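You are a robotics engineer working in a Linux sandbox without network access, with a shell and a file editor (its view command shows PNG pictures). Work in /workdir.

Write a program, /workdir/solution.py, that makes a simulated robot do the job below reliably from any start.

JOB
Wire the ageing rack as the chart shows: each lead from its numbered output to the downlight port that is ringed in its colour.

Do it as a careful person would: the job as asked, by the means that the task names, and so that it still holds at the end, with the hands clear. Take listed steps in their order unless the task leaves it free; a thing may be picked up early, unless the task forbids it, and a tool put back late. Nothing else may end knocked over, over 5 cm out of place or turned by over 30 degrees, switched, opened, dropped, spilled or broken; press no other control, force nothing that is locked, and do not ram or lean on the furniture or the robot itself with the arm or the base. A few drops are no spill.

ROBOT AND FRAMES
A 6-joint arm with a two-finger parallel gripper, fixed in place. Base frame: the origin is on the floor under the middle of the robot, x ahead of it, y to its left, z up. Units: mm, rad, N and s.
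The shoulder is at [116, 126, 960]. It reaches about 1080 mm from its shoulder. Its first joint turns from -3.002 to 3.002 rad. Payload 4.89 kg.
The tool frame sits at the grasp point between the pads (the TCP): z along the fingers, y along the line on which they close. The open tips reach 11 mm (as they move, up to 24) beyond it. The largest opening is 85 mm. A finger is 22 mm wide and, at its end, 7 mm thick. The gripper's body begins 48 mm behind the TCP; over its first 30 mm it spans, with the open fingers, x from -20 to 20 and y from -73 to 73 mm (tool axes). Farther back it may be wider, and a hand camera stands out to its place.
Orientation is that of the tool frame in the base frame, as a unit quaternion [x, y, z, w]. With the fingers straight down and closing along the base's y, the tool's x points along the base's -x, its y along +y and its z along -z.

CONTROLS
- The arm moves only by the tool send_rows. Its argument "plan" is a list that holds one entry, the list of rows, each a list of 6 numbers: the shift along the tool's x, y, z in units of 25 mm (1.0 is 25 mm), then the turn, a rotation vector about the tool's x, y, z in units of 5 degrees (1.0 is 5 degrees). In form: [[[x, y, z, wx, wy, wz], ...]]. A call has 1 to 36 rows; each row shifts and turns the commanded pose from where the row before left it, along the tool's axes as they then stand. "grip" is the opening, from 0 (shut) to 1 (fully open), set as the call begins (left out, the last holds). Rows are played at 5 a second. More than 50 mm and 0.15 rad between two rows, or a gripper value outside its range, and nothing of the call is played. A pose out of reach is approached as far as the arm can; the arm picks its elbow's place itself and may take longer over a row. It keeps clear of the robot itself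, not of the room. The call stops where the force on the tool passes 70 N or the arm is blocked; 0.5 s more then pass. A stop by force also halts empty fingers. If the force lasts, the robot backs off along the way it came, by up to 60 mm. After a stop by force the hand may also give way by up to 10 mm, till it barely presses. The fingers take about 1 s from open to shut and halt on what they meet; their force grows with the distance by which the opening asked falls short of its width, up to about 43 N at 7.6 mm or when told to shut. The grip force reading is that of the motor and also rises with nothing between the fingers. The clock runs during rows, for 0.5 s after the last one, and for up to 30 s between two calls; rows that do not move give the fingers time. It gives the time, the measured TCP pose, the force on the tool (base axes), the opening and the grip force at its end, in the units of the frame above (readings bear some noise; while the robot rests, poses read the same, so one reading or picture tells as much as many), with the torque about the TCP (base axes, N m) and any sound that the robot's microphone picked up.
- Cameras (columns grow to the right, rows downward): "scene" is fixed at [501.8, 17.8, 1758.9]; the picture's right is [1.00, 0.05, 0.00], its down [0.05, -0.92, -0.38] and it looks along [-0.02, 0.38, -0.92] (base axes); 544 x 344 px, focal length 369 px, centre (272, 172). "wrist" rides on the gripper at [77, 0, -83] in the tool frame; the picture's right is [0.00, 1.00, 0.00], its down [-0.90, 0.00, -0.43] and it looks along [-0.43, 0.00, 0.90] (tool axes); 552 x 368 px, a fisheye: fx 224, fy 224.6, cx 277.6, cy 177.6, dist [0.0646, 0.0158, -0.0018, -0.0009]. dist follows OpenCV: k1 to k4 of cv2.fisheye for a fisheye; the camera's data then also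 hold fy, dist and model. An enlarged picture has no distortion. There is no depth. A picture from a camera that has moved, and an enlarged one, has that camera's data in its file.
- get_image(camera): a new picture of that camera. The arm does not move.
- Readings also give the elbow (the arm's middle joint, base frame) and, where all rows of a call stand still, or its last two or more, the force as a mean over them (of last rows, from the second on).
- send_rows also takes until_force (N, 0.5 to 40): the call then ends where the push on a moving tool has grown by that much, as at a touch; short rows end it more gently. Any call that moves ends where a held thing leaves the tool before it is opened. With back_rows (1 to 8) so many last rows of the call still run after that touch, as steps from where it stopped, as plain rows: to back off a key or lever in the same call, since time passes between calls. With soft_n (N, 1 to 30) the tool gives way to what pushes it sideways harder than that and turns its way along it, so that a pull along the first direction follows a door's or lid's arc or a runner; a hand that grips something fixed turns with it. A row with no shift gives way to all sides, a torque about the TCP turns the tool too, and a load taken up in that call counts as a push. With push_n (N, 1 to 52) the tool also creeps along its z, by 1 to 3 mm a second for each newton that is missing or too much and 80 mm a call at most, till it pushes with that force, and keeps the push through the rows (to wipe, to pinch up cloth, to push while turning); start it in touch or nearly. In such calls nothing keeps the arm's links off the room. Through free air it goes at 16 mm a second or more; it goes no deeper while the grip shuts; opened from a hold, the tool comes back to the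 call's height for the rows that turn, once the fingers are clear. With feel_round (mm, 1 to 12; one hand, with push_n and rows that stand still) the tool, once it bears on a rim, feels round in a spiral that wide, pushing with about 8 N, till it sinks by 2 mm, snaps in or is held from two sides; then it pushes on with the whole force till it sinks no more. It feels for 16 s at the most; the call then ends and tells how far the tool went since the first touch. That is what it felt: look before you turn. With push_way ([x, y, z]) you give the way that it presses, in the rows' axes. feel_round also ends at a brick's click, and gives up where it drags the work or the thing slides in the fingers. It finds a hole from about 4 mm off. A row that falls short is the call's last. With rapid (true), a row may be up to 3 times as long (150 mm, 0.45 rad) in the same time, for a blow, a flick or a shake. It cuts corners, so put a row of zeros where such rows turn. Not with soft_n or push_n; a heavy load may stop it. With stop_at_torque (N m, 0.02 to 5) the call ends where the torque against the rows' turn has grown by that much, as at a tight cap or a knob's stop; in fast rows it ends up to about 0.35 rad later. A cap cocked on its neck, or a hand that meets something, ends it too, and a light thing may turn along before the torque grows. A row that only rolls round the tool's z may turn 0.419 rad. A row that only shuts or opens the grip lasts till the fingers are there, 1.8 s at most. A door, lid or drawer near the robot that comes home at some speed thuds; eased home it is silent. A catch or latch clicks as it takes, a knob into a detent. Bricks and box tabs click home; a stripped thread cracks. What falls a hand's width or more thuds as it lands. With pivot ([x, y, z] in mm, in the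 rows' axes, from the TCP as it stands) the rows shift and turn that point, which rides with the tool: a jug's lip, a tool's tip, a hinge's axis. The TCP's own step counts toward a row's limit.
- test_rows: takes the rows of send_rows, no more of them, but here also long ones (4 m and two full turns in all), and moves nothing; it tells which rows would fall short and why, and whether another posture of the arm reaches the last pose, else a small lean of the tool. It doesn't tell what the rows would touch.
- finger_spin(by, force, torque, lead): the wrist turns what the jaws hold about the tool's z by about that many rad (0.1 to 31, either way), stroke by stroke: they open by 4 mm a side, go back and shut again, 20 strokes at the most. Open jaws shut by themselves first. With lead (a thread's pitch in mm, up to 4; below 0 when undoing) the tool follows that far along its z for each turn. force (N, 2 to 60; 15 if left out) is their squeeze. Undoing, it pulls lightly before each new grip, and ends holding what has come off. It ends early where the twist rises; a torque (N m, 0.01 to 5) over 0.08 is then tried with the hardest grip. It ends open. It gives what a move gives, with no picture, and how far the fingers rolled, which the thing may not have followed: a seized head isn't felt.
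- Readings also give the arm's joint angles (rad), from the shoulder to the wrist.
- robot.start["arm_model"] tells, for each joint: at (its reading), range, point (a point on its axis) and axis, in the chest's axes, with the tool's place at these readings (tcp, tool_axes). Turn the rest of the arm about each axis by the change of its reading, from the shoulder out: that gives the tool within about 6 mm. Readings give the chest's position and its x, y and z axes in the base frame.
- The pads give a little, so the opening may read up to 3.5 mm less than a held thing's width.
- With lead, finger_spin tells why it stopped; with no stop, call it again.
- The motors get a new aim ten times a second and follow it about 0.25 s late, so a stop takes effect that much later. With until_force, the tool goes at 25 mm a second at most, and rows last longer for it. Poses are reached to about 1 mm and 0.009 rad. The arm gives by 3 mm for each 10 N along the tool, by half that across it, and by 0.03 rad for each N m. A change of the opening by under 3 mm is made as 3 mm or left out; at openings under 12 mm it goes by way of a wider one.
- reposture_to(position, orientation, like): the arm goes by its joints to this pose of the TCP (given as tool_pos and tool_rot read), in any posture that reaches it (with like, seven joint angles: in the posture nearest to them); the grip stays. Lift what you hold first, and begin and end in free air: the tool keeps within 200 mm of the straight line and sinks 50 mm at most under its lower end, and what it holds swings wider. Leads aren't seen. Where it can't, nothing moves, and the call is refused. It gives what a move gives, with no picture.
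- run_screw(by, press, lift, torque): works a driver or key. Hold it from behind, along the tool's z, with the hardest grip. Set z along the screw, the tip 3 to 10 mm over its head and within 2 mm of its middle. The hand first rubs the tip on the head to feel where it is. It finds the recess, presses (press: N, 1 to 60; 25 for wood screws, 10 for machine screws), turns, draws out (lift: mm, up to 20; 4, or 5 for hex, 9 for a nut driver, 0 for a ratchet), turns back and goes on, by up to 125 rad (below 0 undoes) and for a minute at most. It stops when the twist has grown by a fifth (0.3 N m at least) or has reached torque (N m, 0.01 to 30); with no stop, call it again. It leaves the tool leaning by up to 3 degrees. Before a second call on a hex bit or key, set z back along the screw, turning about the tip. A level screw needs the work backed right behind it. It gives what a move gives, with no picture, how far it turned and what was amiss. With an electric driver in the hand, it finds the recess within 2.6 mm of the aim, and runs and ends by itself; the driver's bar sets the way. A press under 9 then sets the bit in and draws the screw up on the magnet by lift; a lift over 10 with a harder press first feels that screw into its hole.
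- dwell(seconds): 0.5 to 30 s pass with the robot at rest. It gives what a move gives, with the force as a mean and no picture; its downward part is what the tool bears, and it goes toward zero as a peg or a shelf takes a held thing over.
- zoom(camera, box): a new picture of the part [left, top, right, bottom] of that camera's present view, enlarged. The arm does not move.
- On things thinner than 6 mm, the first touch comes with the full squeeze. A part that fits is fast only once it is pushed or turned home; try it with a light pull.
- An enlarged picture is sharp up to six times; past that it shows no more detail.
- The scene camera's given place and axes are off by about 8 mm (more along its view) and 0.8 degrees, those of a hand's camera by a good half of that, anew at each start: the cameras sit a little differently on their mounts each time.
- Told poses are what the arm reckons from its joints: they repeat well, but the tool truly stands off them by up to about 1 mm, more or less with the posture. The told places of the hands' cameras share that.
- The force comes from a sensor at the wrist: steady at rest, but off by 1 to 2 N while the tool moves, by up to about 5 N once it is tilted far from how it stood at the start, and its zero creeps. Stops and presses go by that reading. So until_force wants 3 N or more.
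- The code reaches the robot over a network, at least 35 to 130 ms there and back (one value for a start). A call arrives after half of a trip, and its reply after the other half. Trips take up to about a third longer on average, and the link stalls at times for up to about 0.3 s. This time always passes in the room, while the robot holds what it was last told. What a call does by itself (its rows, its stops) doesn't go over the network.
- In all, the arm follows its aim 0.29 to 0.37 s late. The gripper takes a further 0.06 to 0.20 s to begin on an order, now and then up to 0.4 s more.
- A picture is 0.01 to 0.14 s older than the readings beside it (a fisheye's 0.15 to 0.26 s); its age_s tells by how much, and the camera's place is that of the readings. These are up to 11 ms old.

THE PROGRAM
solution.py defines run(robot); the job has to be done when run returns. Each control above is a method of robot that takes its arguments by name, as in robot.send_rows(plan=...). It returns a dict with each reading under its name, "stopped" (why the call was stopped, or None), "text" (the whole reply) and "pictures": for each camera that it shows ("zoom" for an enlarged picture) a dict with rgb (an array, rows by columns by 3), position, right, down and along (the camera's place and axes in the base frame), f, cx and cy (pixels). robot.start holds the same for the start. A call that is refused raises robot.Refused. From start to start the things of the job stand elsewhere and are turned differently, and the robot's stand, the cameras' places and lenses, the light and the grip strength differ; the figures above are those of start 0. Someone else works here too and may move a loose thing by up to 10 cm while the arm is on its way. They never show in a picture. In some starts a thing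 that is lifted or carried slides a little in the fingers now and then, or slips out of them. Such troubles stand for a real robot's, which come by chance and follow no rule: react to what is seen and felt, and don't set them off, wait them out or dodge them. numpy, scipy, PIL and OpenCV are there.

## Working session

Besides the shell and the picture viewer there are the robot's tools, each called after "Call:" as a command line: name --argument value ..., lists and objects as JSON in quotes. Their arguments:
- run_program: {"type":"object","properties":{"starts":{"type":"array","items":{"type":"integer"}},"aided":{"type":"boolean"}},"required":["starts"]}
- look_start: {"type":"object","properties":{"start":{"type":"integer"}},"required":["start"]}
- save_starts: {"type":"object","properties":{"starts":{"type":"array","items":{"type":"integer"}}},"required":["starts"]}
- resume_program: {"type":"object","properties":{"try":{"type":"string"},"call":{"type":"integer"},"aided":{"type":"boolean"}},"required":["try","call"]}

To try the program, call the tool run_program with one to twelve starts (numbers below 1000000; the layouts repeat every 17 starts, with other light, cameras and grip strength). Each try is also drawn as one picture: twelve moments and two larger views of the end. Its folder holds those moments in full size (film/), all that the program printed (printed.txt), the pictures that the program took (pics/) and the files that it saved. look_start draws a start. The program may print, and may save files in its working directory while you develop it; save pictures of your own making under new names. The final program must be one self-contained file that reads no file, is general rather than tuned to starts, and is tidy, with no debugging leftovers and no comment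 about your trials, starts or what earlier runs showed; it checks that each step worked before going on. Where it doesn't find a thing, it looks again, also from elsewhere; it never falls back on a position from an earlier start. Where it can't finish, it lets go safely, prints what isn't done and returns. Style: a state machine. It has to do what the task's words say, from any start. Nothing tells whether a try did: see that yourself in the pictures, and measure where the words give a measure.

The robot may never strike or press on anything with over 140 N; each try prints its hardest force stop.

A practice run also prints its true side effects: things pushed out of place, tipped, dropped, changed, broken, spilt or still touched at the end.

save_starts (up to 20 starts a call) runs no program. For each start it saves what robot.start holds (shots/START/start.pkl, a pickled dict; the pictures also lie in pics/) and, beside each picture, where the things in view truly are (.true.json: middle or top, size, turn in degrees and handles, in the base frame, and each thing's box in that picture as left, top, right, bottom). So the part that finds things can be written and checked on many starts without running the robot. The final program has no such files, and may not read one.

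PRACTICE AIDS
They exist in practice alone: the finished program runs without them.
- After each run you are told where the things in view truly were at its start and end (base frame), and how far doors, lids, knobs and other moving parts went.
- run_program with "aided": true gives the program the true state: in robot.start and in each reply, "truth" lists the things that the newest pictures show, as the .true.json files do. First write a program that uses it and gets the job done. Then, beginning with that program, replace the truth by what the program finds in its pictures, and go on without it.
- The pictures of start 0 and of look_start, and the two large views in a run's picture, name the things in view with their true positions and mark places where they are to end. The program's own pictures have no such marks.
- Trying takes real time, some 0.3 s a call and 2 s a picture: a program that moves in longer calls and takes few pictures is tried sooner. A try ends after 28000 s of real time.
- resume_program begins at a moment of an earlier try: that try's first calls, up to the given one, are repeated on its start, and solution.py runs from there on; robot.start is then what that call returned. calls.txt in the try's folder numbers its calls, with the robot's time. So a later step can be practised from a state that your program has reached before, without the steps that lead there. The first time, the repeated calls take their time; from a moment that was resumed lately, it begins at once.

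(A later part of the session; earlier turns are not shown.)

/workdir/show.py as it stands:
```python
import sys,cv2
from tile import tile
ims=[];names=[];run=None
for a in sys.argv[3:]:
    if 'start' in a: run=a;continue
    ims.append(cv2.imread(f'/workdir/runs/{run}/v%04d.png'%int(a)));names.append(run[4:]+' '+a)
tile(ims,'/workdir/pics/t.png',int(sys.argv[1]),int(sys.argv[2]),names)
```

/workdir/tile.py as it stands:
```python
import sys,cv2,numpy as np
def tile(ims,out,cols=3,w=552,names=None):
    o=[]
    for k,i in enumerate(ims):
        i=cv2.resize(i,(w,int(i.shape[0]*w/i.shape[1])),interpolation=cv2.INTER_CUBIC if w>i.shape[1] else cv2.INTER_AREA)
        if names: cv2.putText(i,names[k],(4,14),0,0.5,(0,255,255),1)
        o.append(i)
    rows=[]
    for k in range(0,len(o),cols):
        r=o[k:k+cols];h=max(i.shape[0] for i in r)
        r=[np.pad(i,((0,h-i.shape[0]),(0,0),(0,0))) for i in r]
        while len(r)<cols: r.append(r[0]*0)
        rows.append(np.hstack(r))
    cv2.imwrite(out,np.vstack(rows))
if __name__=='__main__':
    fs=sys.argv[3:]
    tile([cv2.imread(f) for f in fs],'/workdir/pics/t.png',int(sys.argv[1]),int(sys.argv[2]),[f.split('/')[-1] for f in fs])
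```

Call:
run_program --starts '[0,2,3,5,7,10]' --aided true

```text
start 0: the program ran to its end; ended at 1324 s after 713 calls; force stops 0; side effects: none; picture: runs/009_start0/film.png
truly, at the start (base frame, mm): red lead middle [318.0, 495.0, 743.0]; red plug middle [384.0, 597.0, 746.0], turned -45.0 degrees; red plug middle [420.0, 561.0, 746.0], turned -45.0 degrees; yellow lead middle [317.0, 593.0, 743.0]; yellow plug middle [392.0, 683.0, 746.0], turned -43.0 degrees; yellow plug middle [430.0, 647.0, 746.0], turned -43.0 degrees; blue lead middle [433.0, 367.0, 743.0]; blue plug middle [500.0, 469.0, 746.0], turned -46.0 degrees; blue plug middle [536.0, 431.0, 746.0], turned -46.0 degrees; green lead middle [462.0, 469.0, 743.0]; green plug middle [534.0, 533.0, 746.0], turned -29.0 degrees; green plug middle [579.0, 507.0, 746.0], turned -29.0 degrees; black lead middle [600.0, 235.0, 743.0]; black plug middle [691.0, 315.0, 746.0], turned -61.0 degrees; black plug middle [716.0, 269.0, 746.0], turned -61.0 degrees; orange lead middle [520.0, 327.0, 743.0]
truly, at the end (base frame, mm): red lead middle [490.0, 738.0, 841.0]; red plug middle [550.0, 604.0, 809.0], turned 142.0 degrees; red plug middle [353.0, 799.0, 788.0], turned 134.0 degrees; yellow lead middle [496.0, 645.0, 865.0]; yellow plug middle [403.0, 750.0, 788.0], turned -48.0 degrees; yellow plug middle [600.0, 553.0, 808.0], turned 139.0 degrees; blue lead middle [517.0, 654.0, 821.0]; blue plug middle [575.0, 578.0, 808.0], turned 120.0 degrees; blue plug middle [452.0, 700.0, 788.0], turned 154.0 degrees; green lead middle [632.0, 589.0, 839.0]; green plug middle [676.0, 476.0, 808.0], turned 133.0 degrees; green plug middle [502.0, 651.0, 788.0], turned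 123.0 degrees; black lead middle [732.0, 484.0, 837.0]; black plug middle [626.0, 527.0, 808.0], turned 111.0 degrees; black plug middle [749.0, 403.0, 788.0], turned 133.0 degrees; orange lead middle [786.0, 448.0, 819.0]
back_off: the plug did not go home
filled 14 sim 1324 real 1628 cpu 66

start 2: the program ran to its end; ended at 1380 s after 730 calls; force stops 0; side effects: none; picture: runs/009_start2/film.png
truly, at the start (base frame, mm): red lead middle [273.0, 600.0, 744.0]; red plug middle [323.0, 711.0, 746.0], turned -38.0 degrees; red plug middle [367.0, 678.0, 746.0], turned -38.0 degrees; yellow lead middle [303.0, 680.0, 743.0]; yellow plug middle [378.0, 778.0, 746.0], turned -49.0 degrees; yellow plug middle [408.0, 735.0, 746.0], turned -47.0 degrees; blue lead middle [400.0, 493.0, 743.0]; blue plug middle [492.0, 573.0, 746.0], turned -62.0 degrees; blue plug middle [516.0, 527.0, 746.0], turned -62.0 degrees; green lead middle [381.0, 565.0, 743.0]; green plug middle [455.0, 660.0, 746.0], turned -49.0 degrees; green plug middle [490.0, 622.0, 746.0], turned -50.0 degrees; black lead middle [573.0, 288.0, 744.0]; black plug middle [611.0, 405.0, 746.0], turned -28.0 degrees; black plug middle [635.0, 387.0, 746.0], turned -21.0 degrees; orange lead middle [475.0, 441.0, 743.0]
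truly, at the end (base frame, mm): red lead middle [437.0, 808.0, 820.0]; red plug middle [318.0, 905.0, 788.0], turned -16.0 degrees; yellow lead middle [502.0, 794.0, 838.0]; yellow plug middle [565.0, 659.0, 808.0], turned 118.0 degrees; yellow plug middle [368.0, 856.0, 788.0], turned 135.0 degrees; blue lead middle [483.0, 760.0, 823.0]; blue plug middle [540.0, 684.0, 808.0], turned 128.0 degrees; blue plug middle [417.0, 806.0, 788.0], turned 160.0 degrees; green lead middle [592.0, 702.0, 822.0]; green plug middle [467.0, 756.0, 788.0], turned 132.0 degrees; black lead middle [696.0, 607.0, 815.0]; black plug middle [590.0, 633.0, 808.0], turned 117.0 degrees; black plug middle [714.0, 509.0, 788.0], turned 71.0 degrees; orange lead middle [731.0, 537.0, 821.0]; orange plug middle [764.0, 460.0, 788.0], turned 135.0 degrees; orange plug middle [667.0, 557.0, 808.0], turned -65.0 degrees
shift: the fingers shut on no plug
shift: the fingers shut on no plug
pick: the fingers shut on no plug
pick: the fingers shut on no plug
pick: the fingers shut on no plug
pick: the fingers shut on no plug
pick: the fingers shut on no plug
pick: the fingers shut on no plug
pick: the fingers shut on no plug
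pick: the fingers shut on no plug
pick: the fingers shut on no plug
filled 14 sim 1380 real 1458 cpu 72

start 3: the program ran to its end; ended at 1283 s after 653 calls; force stops 0; side effects: none; picture: runs/009_start3/film.png
truly, at the start (base frame, mm): red lead middle [253.0, 465.0, 743.0]; red plug middle [326.0, 561.0, 746.0], turned -47.0 degrees; red plug middle [361.0, 524.0, 746.0], turned -52.0 degrees; yellow lead middle [175.0, 503.0, 743.0]; yellow plug middle [220.0, 627.0, 746.0], turned -25.0 degrees; yellow plug middle [252.0, 580.0, 746.0], turned -28.0 degrees; blue lead middle [482.0, 318.0, 743.0]; blue plug middle [516.0, 435.0, 746.0], turned -28.0 degrees; blue plug middle [561.0, 410.0, 746.0], turned -28.0 degrees; green lead middle [372.0, 460.0, 743.0]; green plug middle [477.0, 523.0, 746.0], turned -71.0 degrees; green plug middle [493.0, 474.0, 746.0], turned -71.0 degrees; black lead middle [478.0, 164.0, 742.0]; black plug middle [574.0, 239.0, 746.0], turned -65.0 degrees; black plug middle [597.0, 192.0, 746.0], turned -65.0 degrees; orange lead middle [595.0, 199.0, 746.0]
truly, at the end (base frame, mm): red lead middle [442.0, 694.0, 830.0]; red plug middle [318.0, 764.0, 788.0], turned 134.0 degrees; yellow lead middle [502.0, 651.0, 840.0]; yellow plug middle [565.0, 517.0, 809.0], turned 135.0 degrees; yellow plug middle [368.0, 715.0, 789.0], turned 42.0 degrees; blue lead middle [532.0, 642.0, 813.0]; blue plug middle [417.0, 665.0, 788.0], turned 129.0 degrees; green lead middle [595.0, 568.0, 834.0]; green plug middle [467.0, 615.0, 788.0], turned 59.0 degrees; black lead middle [693.0, 468.0, 827.0]; black plug middle [714.0, 368.0, 788.0], turned -75.0 degrees; black plug middle [591.0, 492.0, 809.0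], turned 111.0 degrees; orange lead middle [763.0, 407.0, 817.0]; orange plug middle [764.0, 318.0, 788.0], turned -49.0 degrees; orange plug middle [667.0, 415.0, 808.0], turned 101.0 degrees; purple lead middle [679.0, 372.0, 804.0]
unplug: the plug sits badly in the fingers
filled 14 sim 1283 real 1353 cpu 59

start 5: the program ran to its end; ended at 1239 s after 666 calls; force stops 0; side effects: none; picture: runs/009_start5/film.png
truly, at the start (base frame, mm): red lead middle [451.0, 546.0, 743.0]; red plug middle [447.0, 668.0, 746.0], turned -11.0 degrees; red plug middle [498.0, 658.0, 746.0], turned -11.0 degrees; yellow lead middle [229.0, 653.0, 743.0]; yellow plug middle [306.0, 746.0, 746.0], turned -52.0 degrees; yellow plug middle [338.0, 705.0, 746.0], turned -52.0 degrees; blue lead middle [510.0, 439.0, 743.0]; blue plug middle [598.0, 522.0, 746.0], turned -57.0 degrees; blue plug middle [626.0, 478.0, 746.0], turned -58.0 degrees; green lead middle [437.0, 373.0, 744.0]; green plug middle [485.0, 487.0, 747.0], turned -34.0 degrees; green plug middle [533.0, 448.0, 746.0], turned -38.0 degrees; black lead middle [634.0, 277.0, 743.0]; black plug middle [733.0, 344.0, 746.0], turned -62.0 degrees; black plug middle [754.0, 301.0, 746.0], turned -73.0 degrees; orange lead middle [553.0, 318.0, 743.0]
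truly, at the end (base frame, mm): red lead middle [510.0, 751.0, 819.0]; red plug middle [389.0, 835.0, 788.0], turned 134.0 degrees; red plug middle [585.0, 639.0, 808.0], turned 53.0 degrees; yellow lead middle [550.0, 697.0, 828.0]; yellow plug middle [438.0, 785.0, 788.0], turned 165.0 degrees; yellow plug middle [636.0, 588.0, 808.0], turned 138.0 degrees; blue lead middle [552.0, 725.0, 825.0]; blue plug middle [610.0, 613.0, 808.0], turned 142.0 degrees; blue plug middle [488.0, 736.0, 788.0], turned 132.0 degrees; green lead middle [613.0, 571.0, 836.0]; green plug middle [570.0, 660.0, 833.0], turned 48.0 degrees; green plug middle [712.0, 512.0, 812.0], turned 45.0 degrees; black lead middle [720.0, 543.0, 831.0]; black plug middle [661.0, 562.0, 808.0], turned 135.0 degrees; black plug middle [785.0, 439.0, 788.0], turned 136.0 degrees; orange lead middle [825.0, 487.0, 805.0]
choose: the loose green plug was not seen
unplug: the plug sits badly in the fingers
choose: the loose green plug was not seen
unplug: the plug sits badly in the fingers
choose: the loose green plug was not seen
unplug: the plug sits badly in the fingers
choose: the loose green plug was not seen
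unplug: the plug sits badly in the fingers
choose: the loose green plug was not seen
unplug: the plug sits badly in the fingers
choose: the loose green plug was not seen
unplug: the plug sits badly in the fingers
choose: the loose green plug was not seen
unplug: the plug sits badly in the fingers
unseen {5}
Not done: the green lead is not home in its port.
filled 13 sim 1239 real 1360 cpu 80

start 7: the program ran to its end; ended at 1238 s after 650 calls; force stops 0; side effects: none; picture: runs/009_start7/film.png
truly, at the start (base frame, mm): red lead middle [377.0, 494.0, 743.0]; red plug middle [387.0, 618.0, 746.0], turned -15.0 degrees; red plug middle [433.0, 598.0, 746.0], turned -18.0 degrees; yellow lead middle [304.0, 614.0, 743.0]; yellow plug middle [329.0, 733.0, 746.0], turned -24.0 degrees; yellow plug middle [376.0, 711.0, 746.0], turned -24.0 degrees; blue lead middle [493.0, 352.0, 743.0]; blue plug middle [505.0, 472.0, 746.0], turned -21.0 degrees; blue plug middle [555.0, 456.0, 746.0], turned -18.0 degrees; green lead middle [444.0, 469.0, 744.0]; green plug middle [514.0, 569.0, 746.0], turned -48.0 degrees; green plug middle [549.0, 530.0, 746.0], turned -49.0 degrees; black lead middle [683.0, 210.0, 744.0]; black plug middle [705.0, 330.0, 746.0], turned -26.0 degrees; black plug middle [751.0, 307.0, 746.0], turned -26.0 degrees; orange lead middle [480.0, 287.0, 744.0]
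truly, at the end (base frame, mm): red lead middle [472.0, 722.0, 833.0]; red plug middle [549.0, 603.0, 808.0], turned 144.0 degrees; red plug middle [354.0, 799.0, 788.0], turned 132.0 degrees; yellow lead middle [521.0, 633.0, 822.0]; yellow plug middle [404.0, 749.0, 789.0], turned 133.0 degrees; blue lead middle [501.0, 609.0, 806.0]; blue plug middle [453.0, 700.0, 788.0], turned -56.0 degrees; green lead middle [621.0, 599.0, 822.0]; green plug middle [502.0, 651.0, 789.0], turned -166.0 degrees; green plug middle [677.0, 476.0, 808.0], turned 136.0 degrees; black lead middle [740.0, 498.0, 814.0]; black plug middle [626.0, 527.0, 808.0], turned 111.0 degrees; black plug middle [750.0, 403.0, 788.0], turned 41.0 degrees; orange lead middle [800.0, 437.0, 810.0]; orange plug middle [702.0, 450.0, 808.0], turned 102.0 degrees; orange plug middle [799.0, 354.0, 788.0], turned 135.0 degrees
locate: the plug's outline was not made out
shift: there is no room to take the plug
locate: the plug is not where it was
shift: there is no room to take the plug
shift: there is no room to take the plug
filled 14 sim 1238 real 1457 cpu 70

start 10: the program ran to its end; ended at 1114 s after 571 calls; force stops 0; side effects: none; picture: runs/009_start10/film.png
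truly, at the start (base frame, mm): red lead middle [369.0, 521.0, 744.0]; red plug middle [363.0, 640.0, 746.0], turned -13.0 degrees; red plug middle [402.0, 638.0, 746.0], turned 0.0 degrees; yellow lead middle [304.0, 684.0, 743.0]; yellow plug middle [329.0, 802.0, 746.0], turned -24.0 degrees; yellow plug middle [376.0, 781.0, 746.0], turned -24.0 degrees; blue lead middle [551.0, 483.0, 743.0]; blue plug middle [595.0, 596.0, 746.0], turned -34.0 degrees; blue plug middle [639.0, 567.0, 746.0], turned -34.0 degrees; green lead middle [411.0, 570.0, 744.0]; green plug middle [489.0, 669.0, 746.0], turned -53.0 degrees; green plug middle [517.0, 621.0, 746.0], turned -45.0 degrees; black lead middle [517.0, 341.0, 742.0]; black plug middle [614.0, 417.0, 746.0], turned -64.0 degrees; black plug middle [634.0, 368.0, 746.0], turned -64.0 degrees; orange lead middle [597.0, 419.0, 743.0]
truly, at the end (base frame, mm): red lead middle [486.0, 812.0, 818.0]; red plug middle [585.0, 709.0, 808.0], turned -162.0 degrees; red plug middle [389.0, 905.0, 788.0], turned 16.0 degrees; yellow lead middle [570.0, 791.0, 837.0]; yellow plug middle [635.0, 659.0, 808.0], turned 141.0 degrees; yellow plug middle [438.0, 856.0, 788.0], turned 16.0 degrees; blue lead middle [592.0, 787.0, 821.0]; blue plug middle [610.0, 684.0, 808.0], turned -63.0 degrees; blue plug middle [488.0, 806.0, 788.0], turned 132.0 degrees; green lead middle [608.0, 648.0, 799.0]; green plug middle [537.0, 757.0, 788.0], turned 126.0 degrees; green plug middle [712.0, 582.0, 808.0], turned 136.0 degrees; black lead middle [764.0, 614.0, 814.0]; black plug middle [661.0, 633.0, 808.0], turned 120.0 degrees; black plug middle [785.0, 510.0, 788.0], turned 135.0 degrees; orange lead middle [845.0, 528.0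, 819.0]
locate: the plug's outline was not made out
locate: the plug is not where it was
shift: there is no room to take the plug
locate: the plug is not where it was
shift: there is no room to take the plug
filled 14 sim 1114 real 1281 cpu 56
```

```bash
cd /workdir && cat > summ.py <<'EOF'
import sys,re,glob
AB=dict(locate='L',pick='P',shift='SHIFT',carry_first='c1',carry_second='c2',aim='a',back_off='MISS',unplug='UNPLUG',inspect='inspect',reseat='RESEAT',tug='TUG')
for pat in sys.argv[1:]:
  for d in sorted(glob.glob('/workdir/runs/'+pat)):
    o=[];col=None
    for l in open(d+'/log.txt'):
        w=l.split()
        if w[0] in AB:
            if len(w)>3 and w[3]!=col: col=w[3];o.append('\n  '+col.upper())
            if w[0] in('locate','pick'): continue
            o.append(AB[w[0]]+(w[4] if w[0]=='aim' else '@'+w[1][2:] if AB[w[0]].isupper() else ''))
        elif w[0]=='!!!': o.append('[!%s %s @%s]'%(w[1],re.search(r'\((.*)\)',l).group(1)[-22:-1],w[-3]))
        elif w[0]=='FORCE': o.append('F%s%s'%(w[1],''.join(w[2:])))
        elif w[0]=='#' and 'force on the tool changed' not in l and 'snap' not in l: o.append('<%s>'%' '.join(w[1:])[:70])
    print(d.split('/')[-1],' '.join(o))
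EOF
python summ.py '009*'
```

```text
009_start0 
  ORANGE c1 a12 c2 a6 
  BLUE c1 a9 c2 a1 
  BLACK c1 a3 c2 a11 
  GREEN c1 a10 c2 a5 
  RED c1 a7 SHIFT@326 SHIFT@346 c2 a0 MISS@381 a0 MISS@391 a0 MISS@401 a0 MISS@411 [!back_off  plug did not go home @413] SHIFT@429 SHIFT@449 c2 a0 
  YELLOW c1 a2 SHIFT@534 SHIFT@554 c2 a8 
  PURPLE c1 a13 SHIFT@641 c2 a4 MISS@677 a4 MISS@687 a4 inspect
009_start10 
  BLUE c1 a9 c2 a1 
  BLACK c1 a11 c2 a3 
  ORANGE c1 a6 c2 a12 
  YELLOW c1 a2 c2 a8 
  PURPLE [!locate line was not made out @294] [!locate g is not where it was @304] 
  GREEN c1 a10 c2 a5 
  RED c1 a0 c2 a7 
  PURPLE SHIFT@449 [!shift room to take the plug @449] [!locate g is not where it was @459] SHIFT@471 [!shift room to take the plug @471] c1 a4 SHIFT@517 c2 a13 inspect
009_start2 
  ORANGE c1 a12 c2 a6 
  BLUE c1 a9 c2 a1 
  GREEN c1 a10 c2 a5 
  BLACK c1 a3 c2 a11 
  PURPLE SHIFT@290 [!shift ngers shut on no plug @296] SHIFT@308 [!shift ngers shut on no plug @314] 
  YELLOW c1 a8 SHIFT@360 SHIFT@380 c2 a2 
  RED c1 a0 c2 a7 
  PURPLE [!pick ngers shut on no plug @508] [!pick ngers shut on no plug @526] [!pick ngers shut on no plug @544] [!pick ngers shut on no plug @562] [!pick ngers shut on no plug @580] [!pick ngers shut on no plug @598] [!pick ngers shut on no plug @616] [!pick ngers shut on no plug @634] [!pick ngers shut on no plug @652] c1 a4 c2 a13 inspect
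009_start3 
  ORANGE c1 a6 c2 a12 
  BLUE c1 a9 c2 a1 
  BLACK c1 a3 c2 a11 
  GREEN c1 a5 SHIFT@256 c2 a10 
  RED c1 a7 SHIFT@341 c2 a0 
  YELLOW c1 a2 c2 a8 
  PURPLE c1 a13 SHIFT@493 SHIFT@513 SHIFT@533 SHIFT@553 UNPLUG@569 [!unplug  badly in the fingers @569] SHIFT@580 SHIFT@600 c2 a4 inspect
009_start5 
  ORANGE c1 a12 c2 a6 
  RED c1 a7 c2 a0 
  YELLOW c1 a2 c2 a8 
  PURPLE c1 a13 SHIFT@256 SHIFT@276 c2 a4 
  BLACK c1 a11 SHIFT@361 SHIFT@381 c2 a3 
  BLUE c1 a1 SHIFT@469 c2 a9 
  GREEN c1 a5 [!choose een plug was not seen @555] UNPLUG@562 [!unplug  badly in the fingers @562] [!choose een plug was not seen @569] UNPLUG@576 [!unplug  badly in the fingers @576] [!choose een plug was not seen @583] UNPLUG@590 [!unplug  badly in the fingers @590] [!choose een plug was not seen @597] UNPLUG@604 [!unplug  badly in the fingers @604] [!choose een plug was not seen @611] UNPLUG@618 [!unplug  badly in the fingers @618] [!choose een plug was not seen @625] UNPLUG@632 [!unplug  badly in the fingers @632] [!choose een plug was not seen @639] UNPLUG@646 [!unplug  badly in the fingers @646] inspect
009_start7 
  ORANGE c1 a12 SHIFT@58 c2 a6 
  BLUE c1 a1 c2 a9 
  BLACK c1 a3 c2 a11 
  YELLOW c1 a8 SHIFT@276 c2 a2 
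  PURPLE c1 a13 SHIFT@365 c2 a4 
  GREEN [!locate line was not made out @417] 
  RED c1 a0 SHIFT@462 SHIFT@482 c2 a7 
  GREEN SHIFT@535 [!shift room to take the plug @535] [!locate g is not where it was @547] SHIFT@559 [!shift room to take the plug @559] SHIFT@571 [!shift room to take the plug @571] c1 a5 c2 a10 inspect
```

```bash
cd /workdir && cat > seg.sh <<'EOF'
#!/bin/bash
# seg.sh run from to
awk -v a=$2 -v b=$3 '/^[a-z_]+ n=/{split($2,x,"=");n=x[2]+0} n>=a && n<=b' /workdir/runs/$1/log.txt | grep -v -E '^(survey|choose|recover)' | cut -c1-${4:-150}
EOF
chmod +x seg.sh; ./seg.sh 009_start0 320 392; ./seg.sh 009_start0 665 700;  ./seg.sh 009_start2 284 296; ./seg.sh 009_start2 496 510; ls runs/009_start0/v03[2-8]* runs/009_start5/v05[3-5]* | sed 's/.*v0//' | tr '\n' ' '
```

```text
locate n=322 t=620 red 
   fit [324, 326] [-138.7  166.5    6.9] h-165 p-6.3 [1.0, 1.0] moved [ 0.4 -0.1  0.6] [-0.1  1.1  0.8] err [0.9 0.5 0.7] 84
shift n=326 t=627 red 
   fit [328] [-138.5  166.1    6.9] h-165 p-6.5 [0.94] moved [-0.   0.4 -0.1] [ 0.1  0.1 -0.1] err [0.9 0.1 0.8] 84
locate n=342 t=653 red 
   fit [344, 346] [-142.7  167.3    6.4] h-157 p-4.3 [0.97, 1.0] moved [0.3 0.  0.4] [0.4 1.9 8.2] err [0.6 0.6 0.3] 87
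shift n=346 t=660 red 
   fit [348] [-142.5  167.     6.5] h-157 p-4.4 [0.94] moved [-0.   0.4 -0.1] [ 0.   0.1 -2.8] err [0.6 0.3 0.4] 87
locate n=362 t=686 red 
   fit [364, 366] [-142.3  166.6    5.7] h-154 p-3.1 [0.94, 1.0] moved [ 0.7 -0.   0.5] [-0.4  3.8  8.9] err [-0.1  0.9  0. ] 89
pick n=366 t=692 red 
   fit [368] [-142.2  166.4    5.8] h-154 p-2.9 [0.57] moved [-0.1  0.3  0. ] [-0.4 -0.1 -4.1] err [-0.2  0.3  2.2] 85
carry_second n=372 t=706 red 
   fit [374] [-131.3  107.8  137.4] h-176 p-87.9 [0.56] moved [-1.2 -0.   0.4] [ 0.  -2.1  1.6] err [-1.5  0.5  2.6] 8
   fit [374] [-130.6  107.9  136.4] h9 p-69.2 [0.85] moved [-0.9  0.1  1.2] [0.  6.5 0.5] err [-2.7  0.4  0.6] 8
   hold [-1.2  0.  24.7] 36.8 w 12.0
aim n=375 t=715 red 0
      # 377 stopped in row 8: the force on the tool changed by as much as was asked; the commanded pos []
      d 0.8 [-0.  -0.1 -0.3] [-11.5  -0.3] 12.0
push n=379 t=722 red 0
      d 0.2 [-1.9 -0.1  9.5] [-0.4 -0.2] 12.0
back_off n=381 t=724 red 
      d 0.3 [-0.  -0.3  0.7] [-0.6 -0.2] 12.0
      d -3.9 [-0.1  0.3 -1.3] [-0.8 -0. ] 12.0
      d -8.8 [ 0.   0.  -1.1] [-0.3 -0.6] 12.0
      d -8.8 [ 0.   0.  -1.1] [-0.3 -0.6] 12.0
   fit [385] [-95.5 108.4 137.5] h135 p-89.9 [0.81] moved [-0.   0.1  1.1] [ 0.  -0.   1.4] err [-1.9 -0.2  0.6] 13
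   hold [-1.6  0.  25.1] 36.8 w 12.0
aim n=385 t=730 red 0
      # 387 stopped in row 10: the force on the tool changed by as much as was asked; the commanded po []
      d 1.5 [-0.4 -0.1 -0.3] [-8.6 -8.7] 12.0
push n=389 t=740 red 0
      d 0.2 [-1.3 -0.1  9. ] [-0.1 -0.2] 12.0
back_off n=391 t=742 red 
      d 0.2 [ 0.7 -0.   2.1] [-0.1 -0.3] 12.0
      d -3.9 [-0.1 -0.1 -0.9] [-0.2 -0.2] 12.0
      d -9.0 [-0.2 -0.4 -1.2] [-0.3 -0.1] 12.0
      d -9.0 [-0.2 -0.4 -1.2] [-0.3 -0.1] 12.0
   fit [395] [-95.4 107.7 136.8] h-93 p-89.7 [0.81] moved [-0.   0.1  0.9] [0.  0.1 0.6] err [-2.2  0.5  0.9] 14
   hold [-1.5  0.  24.9] 36.7 w 12.0
carry_second n=667 t=1236 purple 
   fit [670] [-131.8  -36.1  136.5] h-177 p-87.4 [0.79] moved [-0.8 -0.   0.6] [-0.1 -2.7  5.1]
   fit [670] [-130.1  -36.1  137.2] h-0 p-80.6 [0.75] moved [ 0.9 -0.1  0.1] [-0.  -5.   2.4]
   fit [670] [-131.4  -36.3  135.8] h-173 p-85.4 [0.92] moved [-0.1  0.1  1.3] [-0.1  9.7  4.3]
   hold [-1.2  0.  24.6] 63.3 w 12.0
aim n=671 t=1252 purple 4
      # 673 stopped in row 10: the force on the tool changed by as much as was asked; the commanded po []
      d 2.9 [ 0.4 -0.1 -1.5] [-12.2  -1. ] 12.0
push n=675 t=1259 purple 4
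      d 0.6 [-2.3  1.9  7.3] [-0.3  0.1] 12.0
back_off n=677 t=1261 purple 
      d 0.5 [ 0.9 -0.2 -0.2] [-0.2  0.1] 12.0
      d -3.3 [ 0.5  0.1 -2.7] [-0.7  0.2] 12.0
      d -9.1 [ 0.6  0.3 -2.7] [-0.7  0.2] 12.0
      d -9.1 [ 0.6  0.3 -2.7] [-0.7  0.2] 12.0
   fit [681] [-95.  -36.5 135.8] h-4 p-89.0 [0.8] moved [-0.3 -0.1  0.7] [-0.   1.   4.7]
   hold [-0.2 -0.  22.5] 62.3 w 12.0
aim n=681 t=1267 purple 4
      # 683 stopped in row 9: the force on the tool changed by as much as was asked; the commanded pos []
      d 1.2 [ 0.8  0.1 -1.5] [-9.  -7.3] 12.0
push n=685 t=1277 purple 4
      d 0.5 [0.  0.6 8.8] [-0.3 -0.4] 12.0
back_off n=687 t=1279 purple 
      d 0.5 [2.  0.1 0.1] [-0.2 -0.3] 12.0
      d -4.4 [ 0.8 -0.  -2.4] [-0.3 -0.4] 12.0
      d -4.4 [ 0.8 -0.  -2.4] [-0.3 -0.4] 12.0
   fit [690] [-94.7 -36.6 137.4] h95 p-89.7 [0.84] moved [ 0.3 -0.1  0.7] [-0.   0.2  1.9]
   hold [-0.2 -0.  22.4] 62.1 w 12.0
aim n=690 t=1284 purple 4
      # 692 stopped in row 8: the force on the tool changed by as much as was asked; the commanded pos []
      d 1.1 [ 0.8 -0.1 -1.5] [-9.6  7.1] 12.0
push n=694 t=1293 purple 4
      d 2.0 [-0.3  0.   5.8] [-2.4  0.4] 12.0
      d 2.0 [-4.2  0.8 14.8] [-2.3  0.3] 12.0
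      d 1.9 [-4.5  0.8 22.2] [-2.3  0.5] 12.0
      # 698  ['heard: snap']
      d 8.9 [-2.5 -0.8 17.2] [-2.1  0. ] 12.0
      d 9.8 [-4.2  0.9 24.9] [-2.1 -0.1] 12.0
locate n=286 t=570 purple 
   fit [288, 290] [-107.5 -318.5    6.1] h-96 p-3.6 [0.85, 0.86] moved [-0.1  0.3 -1.4] [-0.3 -0.8  3.3]
   in the way 410
shift n=290 t=578 purple 
   in the way 332
   fit [292] [-107.7 -318.7    6.2] h-96 p-3.4 [0.91] moved [-0.1 -0.2  0.2] [ 0.4 -0.2 -2.7]
      # 294 stopped in row 6: the force on the tool changed by as much as was asked; the commanded pos []
!!! shift Trouble('the fingers shut on no plug') n= 296 w 0.0
locate n=498 t=963 purple 
   fit [500, 502] [-108.  -318.4    6.7] h-96 p1.0 [0.95, 0.98] moved [ 1.9  0.6 -1.8] [1.9 4.1 0.8]
pick n=502 t=968 purple 
   fit [504] [-107.9 -318.3    6.5] h-96 p0.6 [0.85] moved [ 0.2  0.1 -0.1] [-0.1  0.5  3.2]
      # 506 stopped in row 4: the force on the tool changed by as much as was asked; the commanded pos []
!!! pick Trouble('the fingers shut on no plug') n= 508 w 0.0
320.png 322.png 324.png 326.png 328.png 338.png 340.png 342.png 344.png 346.png 348.png 358.png 360.png 362.png 364.png 366.png 368.png 374.png 385.png 532.png 551.png 553.png 555.png 558.png 
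```

```bash
cd /workdir && python show.py 4 320 009_start0 358 368 374 670 009_start2 288 292 500 504 009_start5 553 009_start10 294 449 009_start7 535
```

```text
(no output)
```

View /workdir/pics/t.png

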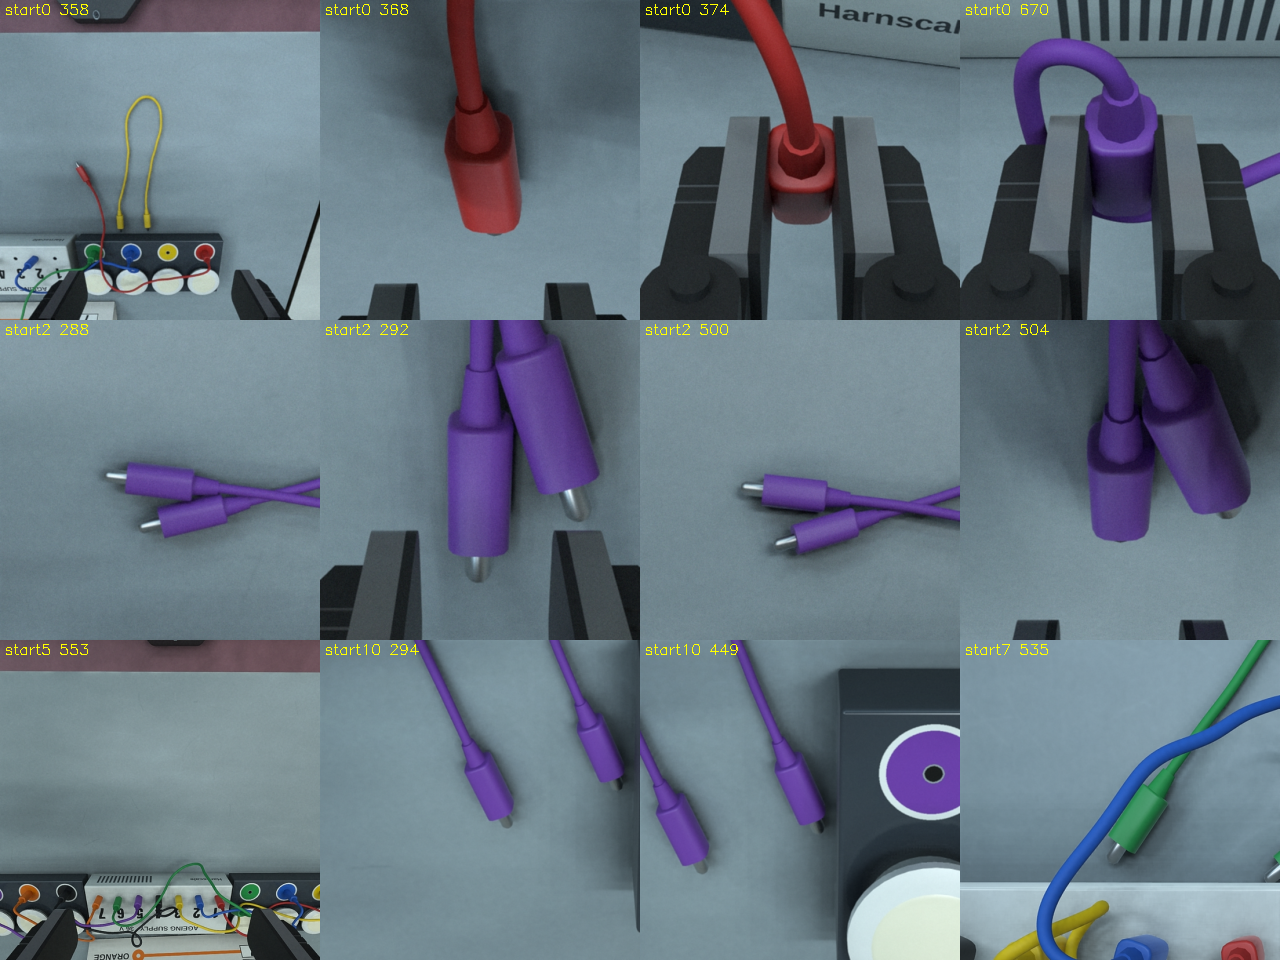

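```bash
cd /workdir && wc -l src/*.py dbg.py && cat src/10_base.py src/20_camera.py
```

```text
  208 src/10_base.py
  148 src/20_camera.py
  121 src/30_rack.py
  266 src/40_sight.py
  110 src/50_plan.py
  449 src/60_job.py
   73 dbg.py
 1375 total
"""Wire the ageing rack as its chart shows.

The program finds the rack, calibrates the hand camera on the rack's sockets, reads the chart and
the ring colours, and then plugs in one lead after the other.  A plug is taken with the hand
leaning over its cord, so that the hand leans the other way when the plug stands upright.

Units are mm, rad and N.  Once the rack is found, everything is reckoned in the rack's frame: the
origin is on the bench under the middle output, x points to the back, y to the left and z up.
"""
import itertools
from collections import Counter
from dataclasses import dataclass, field
from functools import cached_property

import cv2
import numpy as np
from scipy import ndimage
from scipy.optimize import least_squares
from scipy.spatial.transform import Rotation

DEG = np.pi / 180
BACK, LEFT, UP = np.eye(3)

# The rack: outputs 1 to 7 on the supply, then the downlight ports.
SOCKETS = np.array([(0, y, 55) for y in range(108, -109, -36)]
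                   + [(0, y, 35) for y in (385, 315, 245, 175, -175, -245, -315)], float)
OUTPUTS, PORTS = range(7), range(7, 14)
HOLE_RADIUS, RING_RADIUS, PRINT_HEIGHT = 3.3, 19.7, 0.4
RACK_BOXES = np.array([((-25, -132, 0), (85, 132, 55)),
                       ((-25, 140, 0), (93, 420, 35)), ((26, 143, 0), (93, 417, 52)),
                       ((-25, -350, 0), (93, -140, 35)), ((26, -347, 0), (93, -143, 52))], float)
CHART_BOXES = np.array([((x, -300, 0), (350, 300, z)) for x, z in ((100, 80), (150, 160), (200, 240))], float)
BENCH = np.array([(-334, -590), (90, 590)], float)

# A plug, measured along its axis from the middle of its body.
BODY_HALF, PIN_LENGTH, PLUG_WIDTH = 13.0, 10.0, 12.0
TIP = BODY_HALF + PIN_LENGTH

HUES = {"red": 0, "orange": 24, "yellow": 50, "green": 135, "blue": 222, "purple": 272}
COLOURS = list(HUES) + ["black"]
BLACK, BARE = COLOURS.index("black"), -1


class Trouble(Exception):
    """A step did not work out; the state machine decides how to go on."""


# ---------------------------------------------------------------- geometry

def unit(v):
    return np.asarray(v, float) / np.linalg.norm(v)


def turn(vector):
    return Rotation.from_rotvec(vector).as_matrix()


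def turn_between(a, b):
    """Rotation vector from attitude a to attitude b, in a's axes."""
    return Rotation.from_matrix(a.T @ b).as_rotvec()


def wrap(angle):
    return (angle + np.pi) % (2 * np.pi) - np.pi


def level(heading):
    return np.array([np.cos(heading), np.sin(heading), 0.0])


def heading_of(v):
    return np.arctan2(v[1], v[0])


def attitude(heading, lean):
    """The hand pointing down, its camera away from the heading and its fingers leaning toward it."""
    return turn(heading * UP) @ turn(-lean * LEFT) @ np.diag([-1.0, 1.0, -1.0])


def grid(*axes):
    return np.stack(np.meshgrid(*axes, indexing="ij"), -1).astype(float)


def box_distance(points, boxes):
    """Signed distance from each point to the nearest of the boxes, given as (low, high)."""
    beyond = np.maximum(boxes[:, 0] - points[:, None], points[:, None] - boxes[:, 1])
    return (np.linalg.norm(np.maximum(beyond, 0), axis=2) + np.minimum(beyond.max(2), 0)).min(1)


@dataclass
class Pose:
    p: np.ndarray = field(default_factory=lambda: np.zeros(3))
    R: np.ndarray = field(default_factory=lambda: np.eye(3))

    def __matmul__(self, other):
        return Pose(self.p + self.R @ other.p, self.R @ other.R)

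    def __call__(self, points):
        return np.asarray(points, float) @ self.R.T + self.p

    def inverse(self):
        return Pose(-self.R.T @ self.p, self.R.T)

    def shifted(self, by):
        return Pose(self.p + by, self.R)

    @property
    def axis(self):
        return self.R[:, 2]


def small_move(numbers):
    return Pose(np.array(numbers[:3], float), turn(numbers[3:6]))


# ---------------------------------------------------------------- the arm

class Arm:
    """Moves the hand and knows which poses the arm reaches with its elbow up."""

    def __init__(self, robot):
        self.robot, self.reading = robot, robot.start
        self.frame = Pose()
        model = robot.start["arm_model"]
        point, axis = np.array(model["point"]), np.array(model["axis"])
        self.root = point[0] + robot.start["chest position"]
        self.offset = (point[5] - point[0]) @ axis[1]
        self.upper = np.linalg.norm(np.cross(point[3] - point[1], axis[1]))
        self.fore = np.linalg.norm(np.cross(point[4] - point[3], axis[1]))
        self.link = abs((point[6] - point[5]) @ axis[5])
        self.hand = (np.array(model["tcp"]) - point[5]) @ axis[6]
        self.roll_limit = model["range"][6][1] - 0.025

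    @property
    def pose(self):
        rotation = Rotation.from_quat(self.reading["tool_rot"]).as_matrix()
        return self.frame.inverse() @ Pose(np.array(self.reading["tool_pos"]), rotation)

    @property
    def force(self):
        return self.frame.R.T @ np.array(self.reading.get("mean force", self.reading["wrist_force"]))

    @property
    def width(self):
        return self.reading["width"]

    def wrist(self, position, axis):
        """The wrist's centre, the direction of its link and the normal of the arm's plane."""
        centre = position - self.hand * axis
        out = centre - self.frame.inverse()(self.root)
        swing = heading_of(out) - np.arcsin(min(1.0, self.offset / np.hypot(*out[:2])))
        side = level(swing + np.pi / 2)
        return centre, unit(np.cross(axis, side)), side

    def roll(self, pose):
        link = self.wrist(pose.p, pose.axis)[1]
        return np.arctan2(link @ pose.R[:, 1], -link @ pose.R[:, 0])

    def rolled(self, position, axis, roll):
        x = turn(roll * axis) @ -self.wrist(position, axis)[1]
        return Pose(position, np.c_[x, np.cross(axis, x), axis])

    def reaches(self, pose):
        centre, link, side = self.wrist(pose.p, pose.axis)
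        span = centre - self.link * link - self.offset * side - self.frame.inverse()(self.root)
        return (230 < np.linalg.norm(span) < self.upper + self.fore - 12
                and abs(pose.axis @ side) < 0.93 and abs(self.roll(pose)) < self.roll_limit)

    def path(self, start, goal, step):
        """Poses on the straight way to the goal; the last joint never passes its stop."""
        first, last = self.roll(start), self.roll(goal)
        count = max(1, int(np.ceil(np.linalg.norm(goal.p - start.p) / step)))
        while True:
            poses = [self.rolled(start.p + t * (goal.p - start.p),
                                 unit(start.axis + t * (goal.axis - start.axis)),
                                 first + t * (last - first)) for t in np.linspace(0, 1, count + 1)]
            most = max(np.linalg.norm(turn_between(a.R, b.R)) for a, b in zip(poses, poses[1:]))
            if most < 0.135:
                return poses[1:]
            count = int(count * most / 0.135) + 1

    def send(self, rows, opening=None, **options):
        if opening is not None:
            options["grip"] = opening / 85
        self.reading = self.robot.send_rows(plan=[np.asarray(rows, float).tolist()], **options)
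        return not self.reading["stopped"]

    def move(self, *goals, step=40, rest=0, opening=None, guard=None):
        """Go through the goals; False if a force ended the move early."""
        poses = [self.pose]
        for goal in goals:
            poses += self.path(poses[-1], goal, step)
        rows = [np.r_[a.R.T @ (b.p - a.p) / 25, turn_between(a.R, b.R) / (5 * DEG)]
                for a, b in zip(poses, poses[1:])] + [np.zeros(6)] * rest
        options = {"until_force": guard} if guard else {}
        return all(self.send(rows[i:i + 36], opening if i == 0 else None, **options)
                   for i in range(0, len(rows), 36))

    def nudge(self, shift, step=3, rest=0, **options):
        """Shift the commanded pose, which under load is not the measured one."""
        count = max(1, int(np.ceil(np.linalg.norm(shift) / step)))
        row = np.r_[self.pose.R.T @ shift / (25 * count), 0, 0, 0]
        return self.send([row] * count + [np.zeros(6)] * rest, **options)

    def grip(self, opening):
        self.send(np.zeros((3, 6)), opening)


# ---------------------------------------------------------------- cameras

class View:
    """A picture with the pose of the camera that took it."""

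    def __init__(self, picture):
        self.lens, self.rgb = picture, np.ascontiguousarray(picture["rgb"])
        axes = np.c_[picture["right"], picture["down"], picture["along"]]
        self.told = Pose(np.array(picture["position"], float), Rotation.from_matrix(axes).as_matrix())
        self.pose = self.told
        self.focal = np.array([picture["f"], picture.get("fy", picture["f"])])
        self.centre = np.array([picture["cx"], picture["cy"]])
        self.fisheye = picture.get("model") == "fisheye"
        self.hand, self.white = None, np.ones(3)

    @cached_property
    def labels(self):
        return colour_labels(self)

    def project(self, points):
        local = (np.asarray(points, float) - self.pose.p) @ self.pose.R
        if not self.fisheye:
            return local[..., :2] / np.maximum(local[..., 2:], 1) * self.focal + self.centre
        radius = np.maximum(np.linalg.norm(local[..., :2], axis=-1, keepdims=True), 1e-9)
        angle = np.arctan2(radius, local[..., 2:])
        bent = angle * (1 + sum(k * angle ** (2 * i + 2) for i, k in enumerate(self.lens["dist"])))
        return local[..., :2] * bent / radius * self.focal + self.centre

    def rays(self, pixels):
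        flat = (np.atleast_2d(pixels) - self.centre) / self.focal
        if self.fisheye:
            flat = cv2.fisheye.undistortPoints(flat[None], np.eye(3), np.array(self.lens["dist"]))[0]
        return np.c_[flat, np.ones(len(flat))] @ self.pose.R.T

    def on_level(self, pixels, height):
        rays = self.rays(pixels)
        return self.pose.p + rays * (height - self.pose.p[2]) / rays[:, 2:]

    def scale(self, point):
        """Pixels to the millimetre at a point."""
        return self.focal[0] / ((point - self.pose.p) @ self.pose.axis)

    def shows(self, points, margin=0):
        pixels = self.project(points)
        size = np.array(self.rgb.shape[1::-1])
        return ((pixels >= margin) & (pixels <= size - 1 - margin)).all(-1)

    def sample(self, image, points, outside=0):
        """The values of an image of this view at the points."""
        pixels = np.clip(np.rint(self.project(points)), 0, np.array(image.shape[1::-1]) - 1).astype(int)
        values = image[pixels[..., 1], pixels[..., 0]]
        values[~self.shows(points)] = outside
        return values

    def warp(self, image, points):
        """An image of this view laid out over a two-dimensional grid of points."""
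        return cv2.remap(image, self.project(points).astype(np.float32), None, cv2.INTER_LINEAR)


class Eye:
    """The hand camera."""

    def __init__(self, robot, arm):
        self.robot, self.arm = robot, arm
        self.wide = View(robot.start["pictures"]["wrist"])
        self.mounts = [arm.pose.inverse() @ self.wide.told]
        self.mount = self.mounts[0]
        self.error = Pose()
        self.white = np.ones(3)
        self.aside = np.zeros(3)

    def place(self, view):
        """Work out where camera and hand stood, by the present calibration."""
        told = self.arm.frame.inverse() @ view.told
        view.pose, view.hand = told @ self.error, told @ self.mount.inverse()
        return view

    def _take(self, picture):
        view = View(picture)
        view.white = self.white
        self.mounts.append((self.arm.frame @ self.arm.pose).inverse() @ view.told)
        self.mount = Pose(np.mean([m.p for m in self.mounts], 0),
                          Rotation.from_matrix([m.R for m in self.mounts]).mean().as_matrix())
        return self.place(view)

    def whole(self):
        return self._take(self.robot.get_image(camera="wrist")["pictures"]["wrist"])

    def part(self, box):
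        reply = self.robot.zoom(camera="wrist", box=[int(round(b)) for b in box])
        return self._take(reply["pictures"]["zoom"])

    def around(self, point, radius):
        """An enlarged picture of what lies within the radius of a point."""
        self.wide.pose = self.arm.pose @ self.mount @ self.error
        half = np.clip(self.wide.focal[0] * np.arctan2(radius, np.linalg.norm(point - self.wide.pose.p)),
                       40, 150)
        middle = np.clip(self.wide.project(point), half, np.array(self.wide.rgb.shape[1::-1]) - half)
        return self.part(np.r_[middle - half, middle + half])

    def hand_for(self, camera, heading=0.0, lean=0.0):
        """The hand's pose that has the camera at a place, or as near to it as the arm reaches."""
        rotation = attitude(heading, lean)
        pose = Pose(camera - rotation @ (self.mount @ self.error).p, rotation)
        out = (pose.p - self.arm.frame.inverse()(self.arm.root)) * (1, 1, 0)
        toward_reach = unit(out) * (-10 if np.linalg.norm(out) > 500 else 10)
        for _ in range(40):
            if self.arm.reaches(pose):
                return pose
            pose = pose.shifted(toward_reach)
        raise Trouble("the arm does not reach a place to look from")

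    def go(self, camera, heading=0.0, lean=0.0, opening=None):
        pose = self.hand_for(camera + self.aside, heading, lean)
        if not self.arm.move(pose, rest=2, opening=opening):
            raise Trouble("the arm was stopped on its way to look")


def hue_classes(rgb, white, saturation=0.42, chroma=16):
    """The index in COLOURS of each strongly coloured pixel, else BARE."""
    balanced = (rgb / white).astype(np.float32)
    hue, share, value = np.moveaxis(cv2.cvtColor(balanced, cv2.COLOR_RGB2HSV), -1, 0)
    off = np.abs((hue[..., None] - list(HUES.values()) + 180) % 360 - 180)
    strong = (share > saturation) & (share * value > chroma) & (off.min(-1) < 24)
    return np.where(strong, off.argmin(-1), BARE).astype(np.int8)


def disc(diameter):
    size = max(1, int(round(diameter))) | 1
    return cv2.getStructuringElement(cv2.MORPH_ELLIPSE, (size, size))


def morph(mask, operation, diameter):
    return cv2.morphologyEx(mask.astype(np.uint8), operation, disc(diameter)) > 0


def blobs(mask, least):
    """The pixels (column, row) of each connected part of a mask that has at least so many."""
    count, parts, stats, _ = cv2.connectedComponentsWithStats(mask.astype(np.uint8))
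    return [np.argwhere(parts == i)[:, ::-1] for i in range(1, count) if stats[i, 4] >= least]


def spread(points):
    """The middle of a cloud, its main direction, and its deviations along and across that."""
    variance, axes = np.linalg.eigh(np.cov(points.T))
    return points.mean(0), axes[:, -1], np.sqrt(variance[-1]), np.sqrt(max(variance[-2], 1e-9))
```

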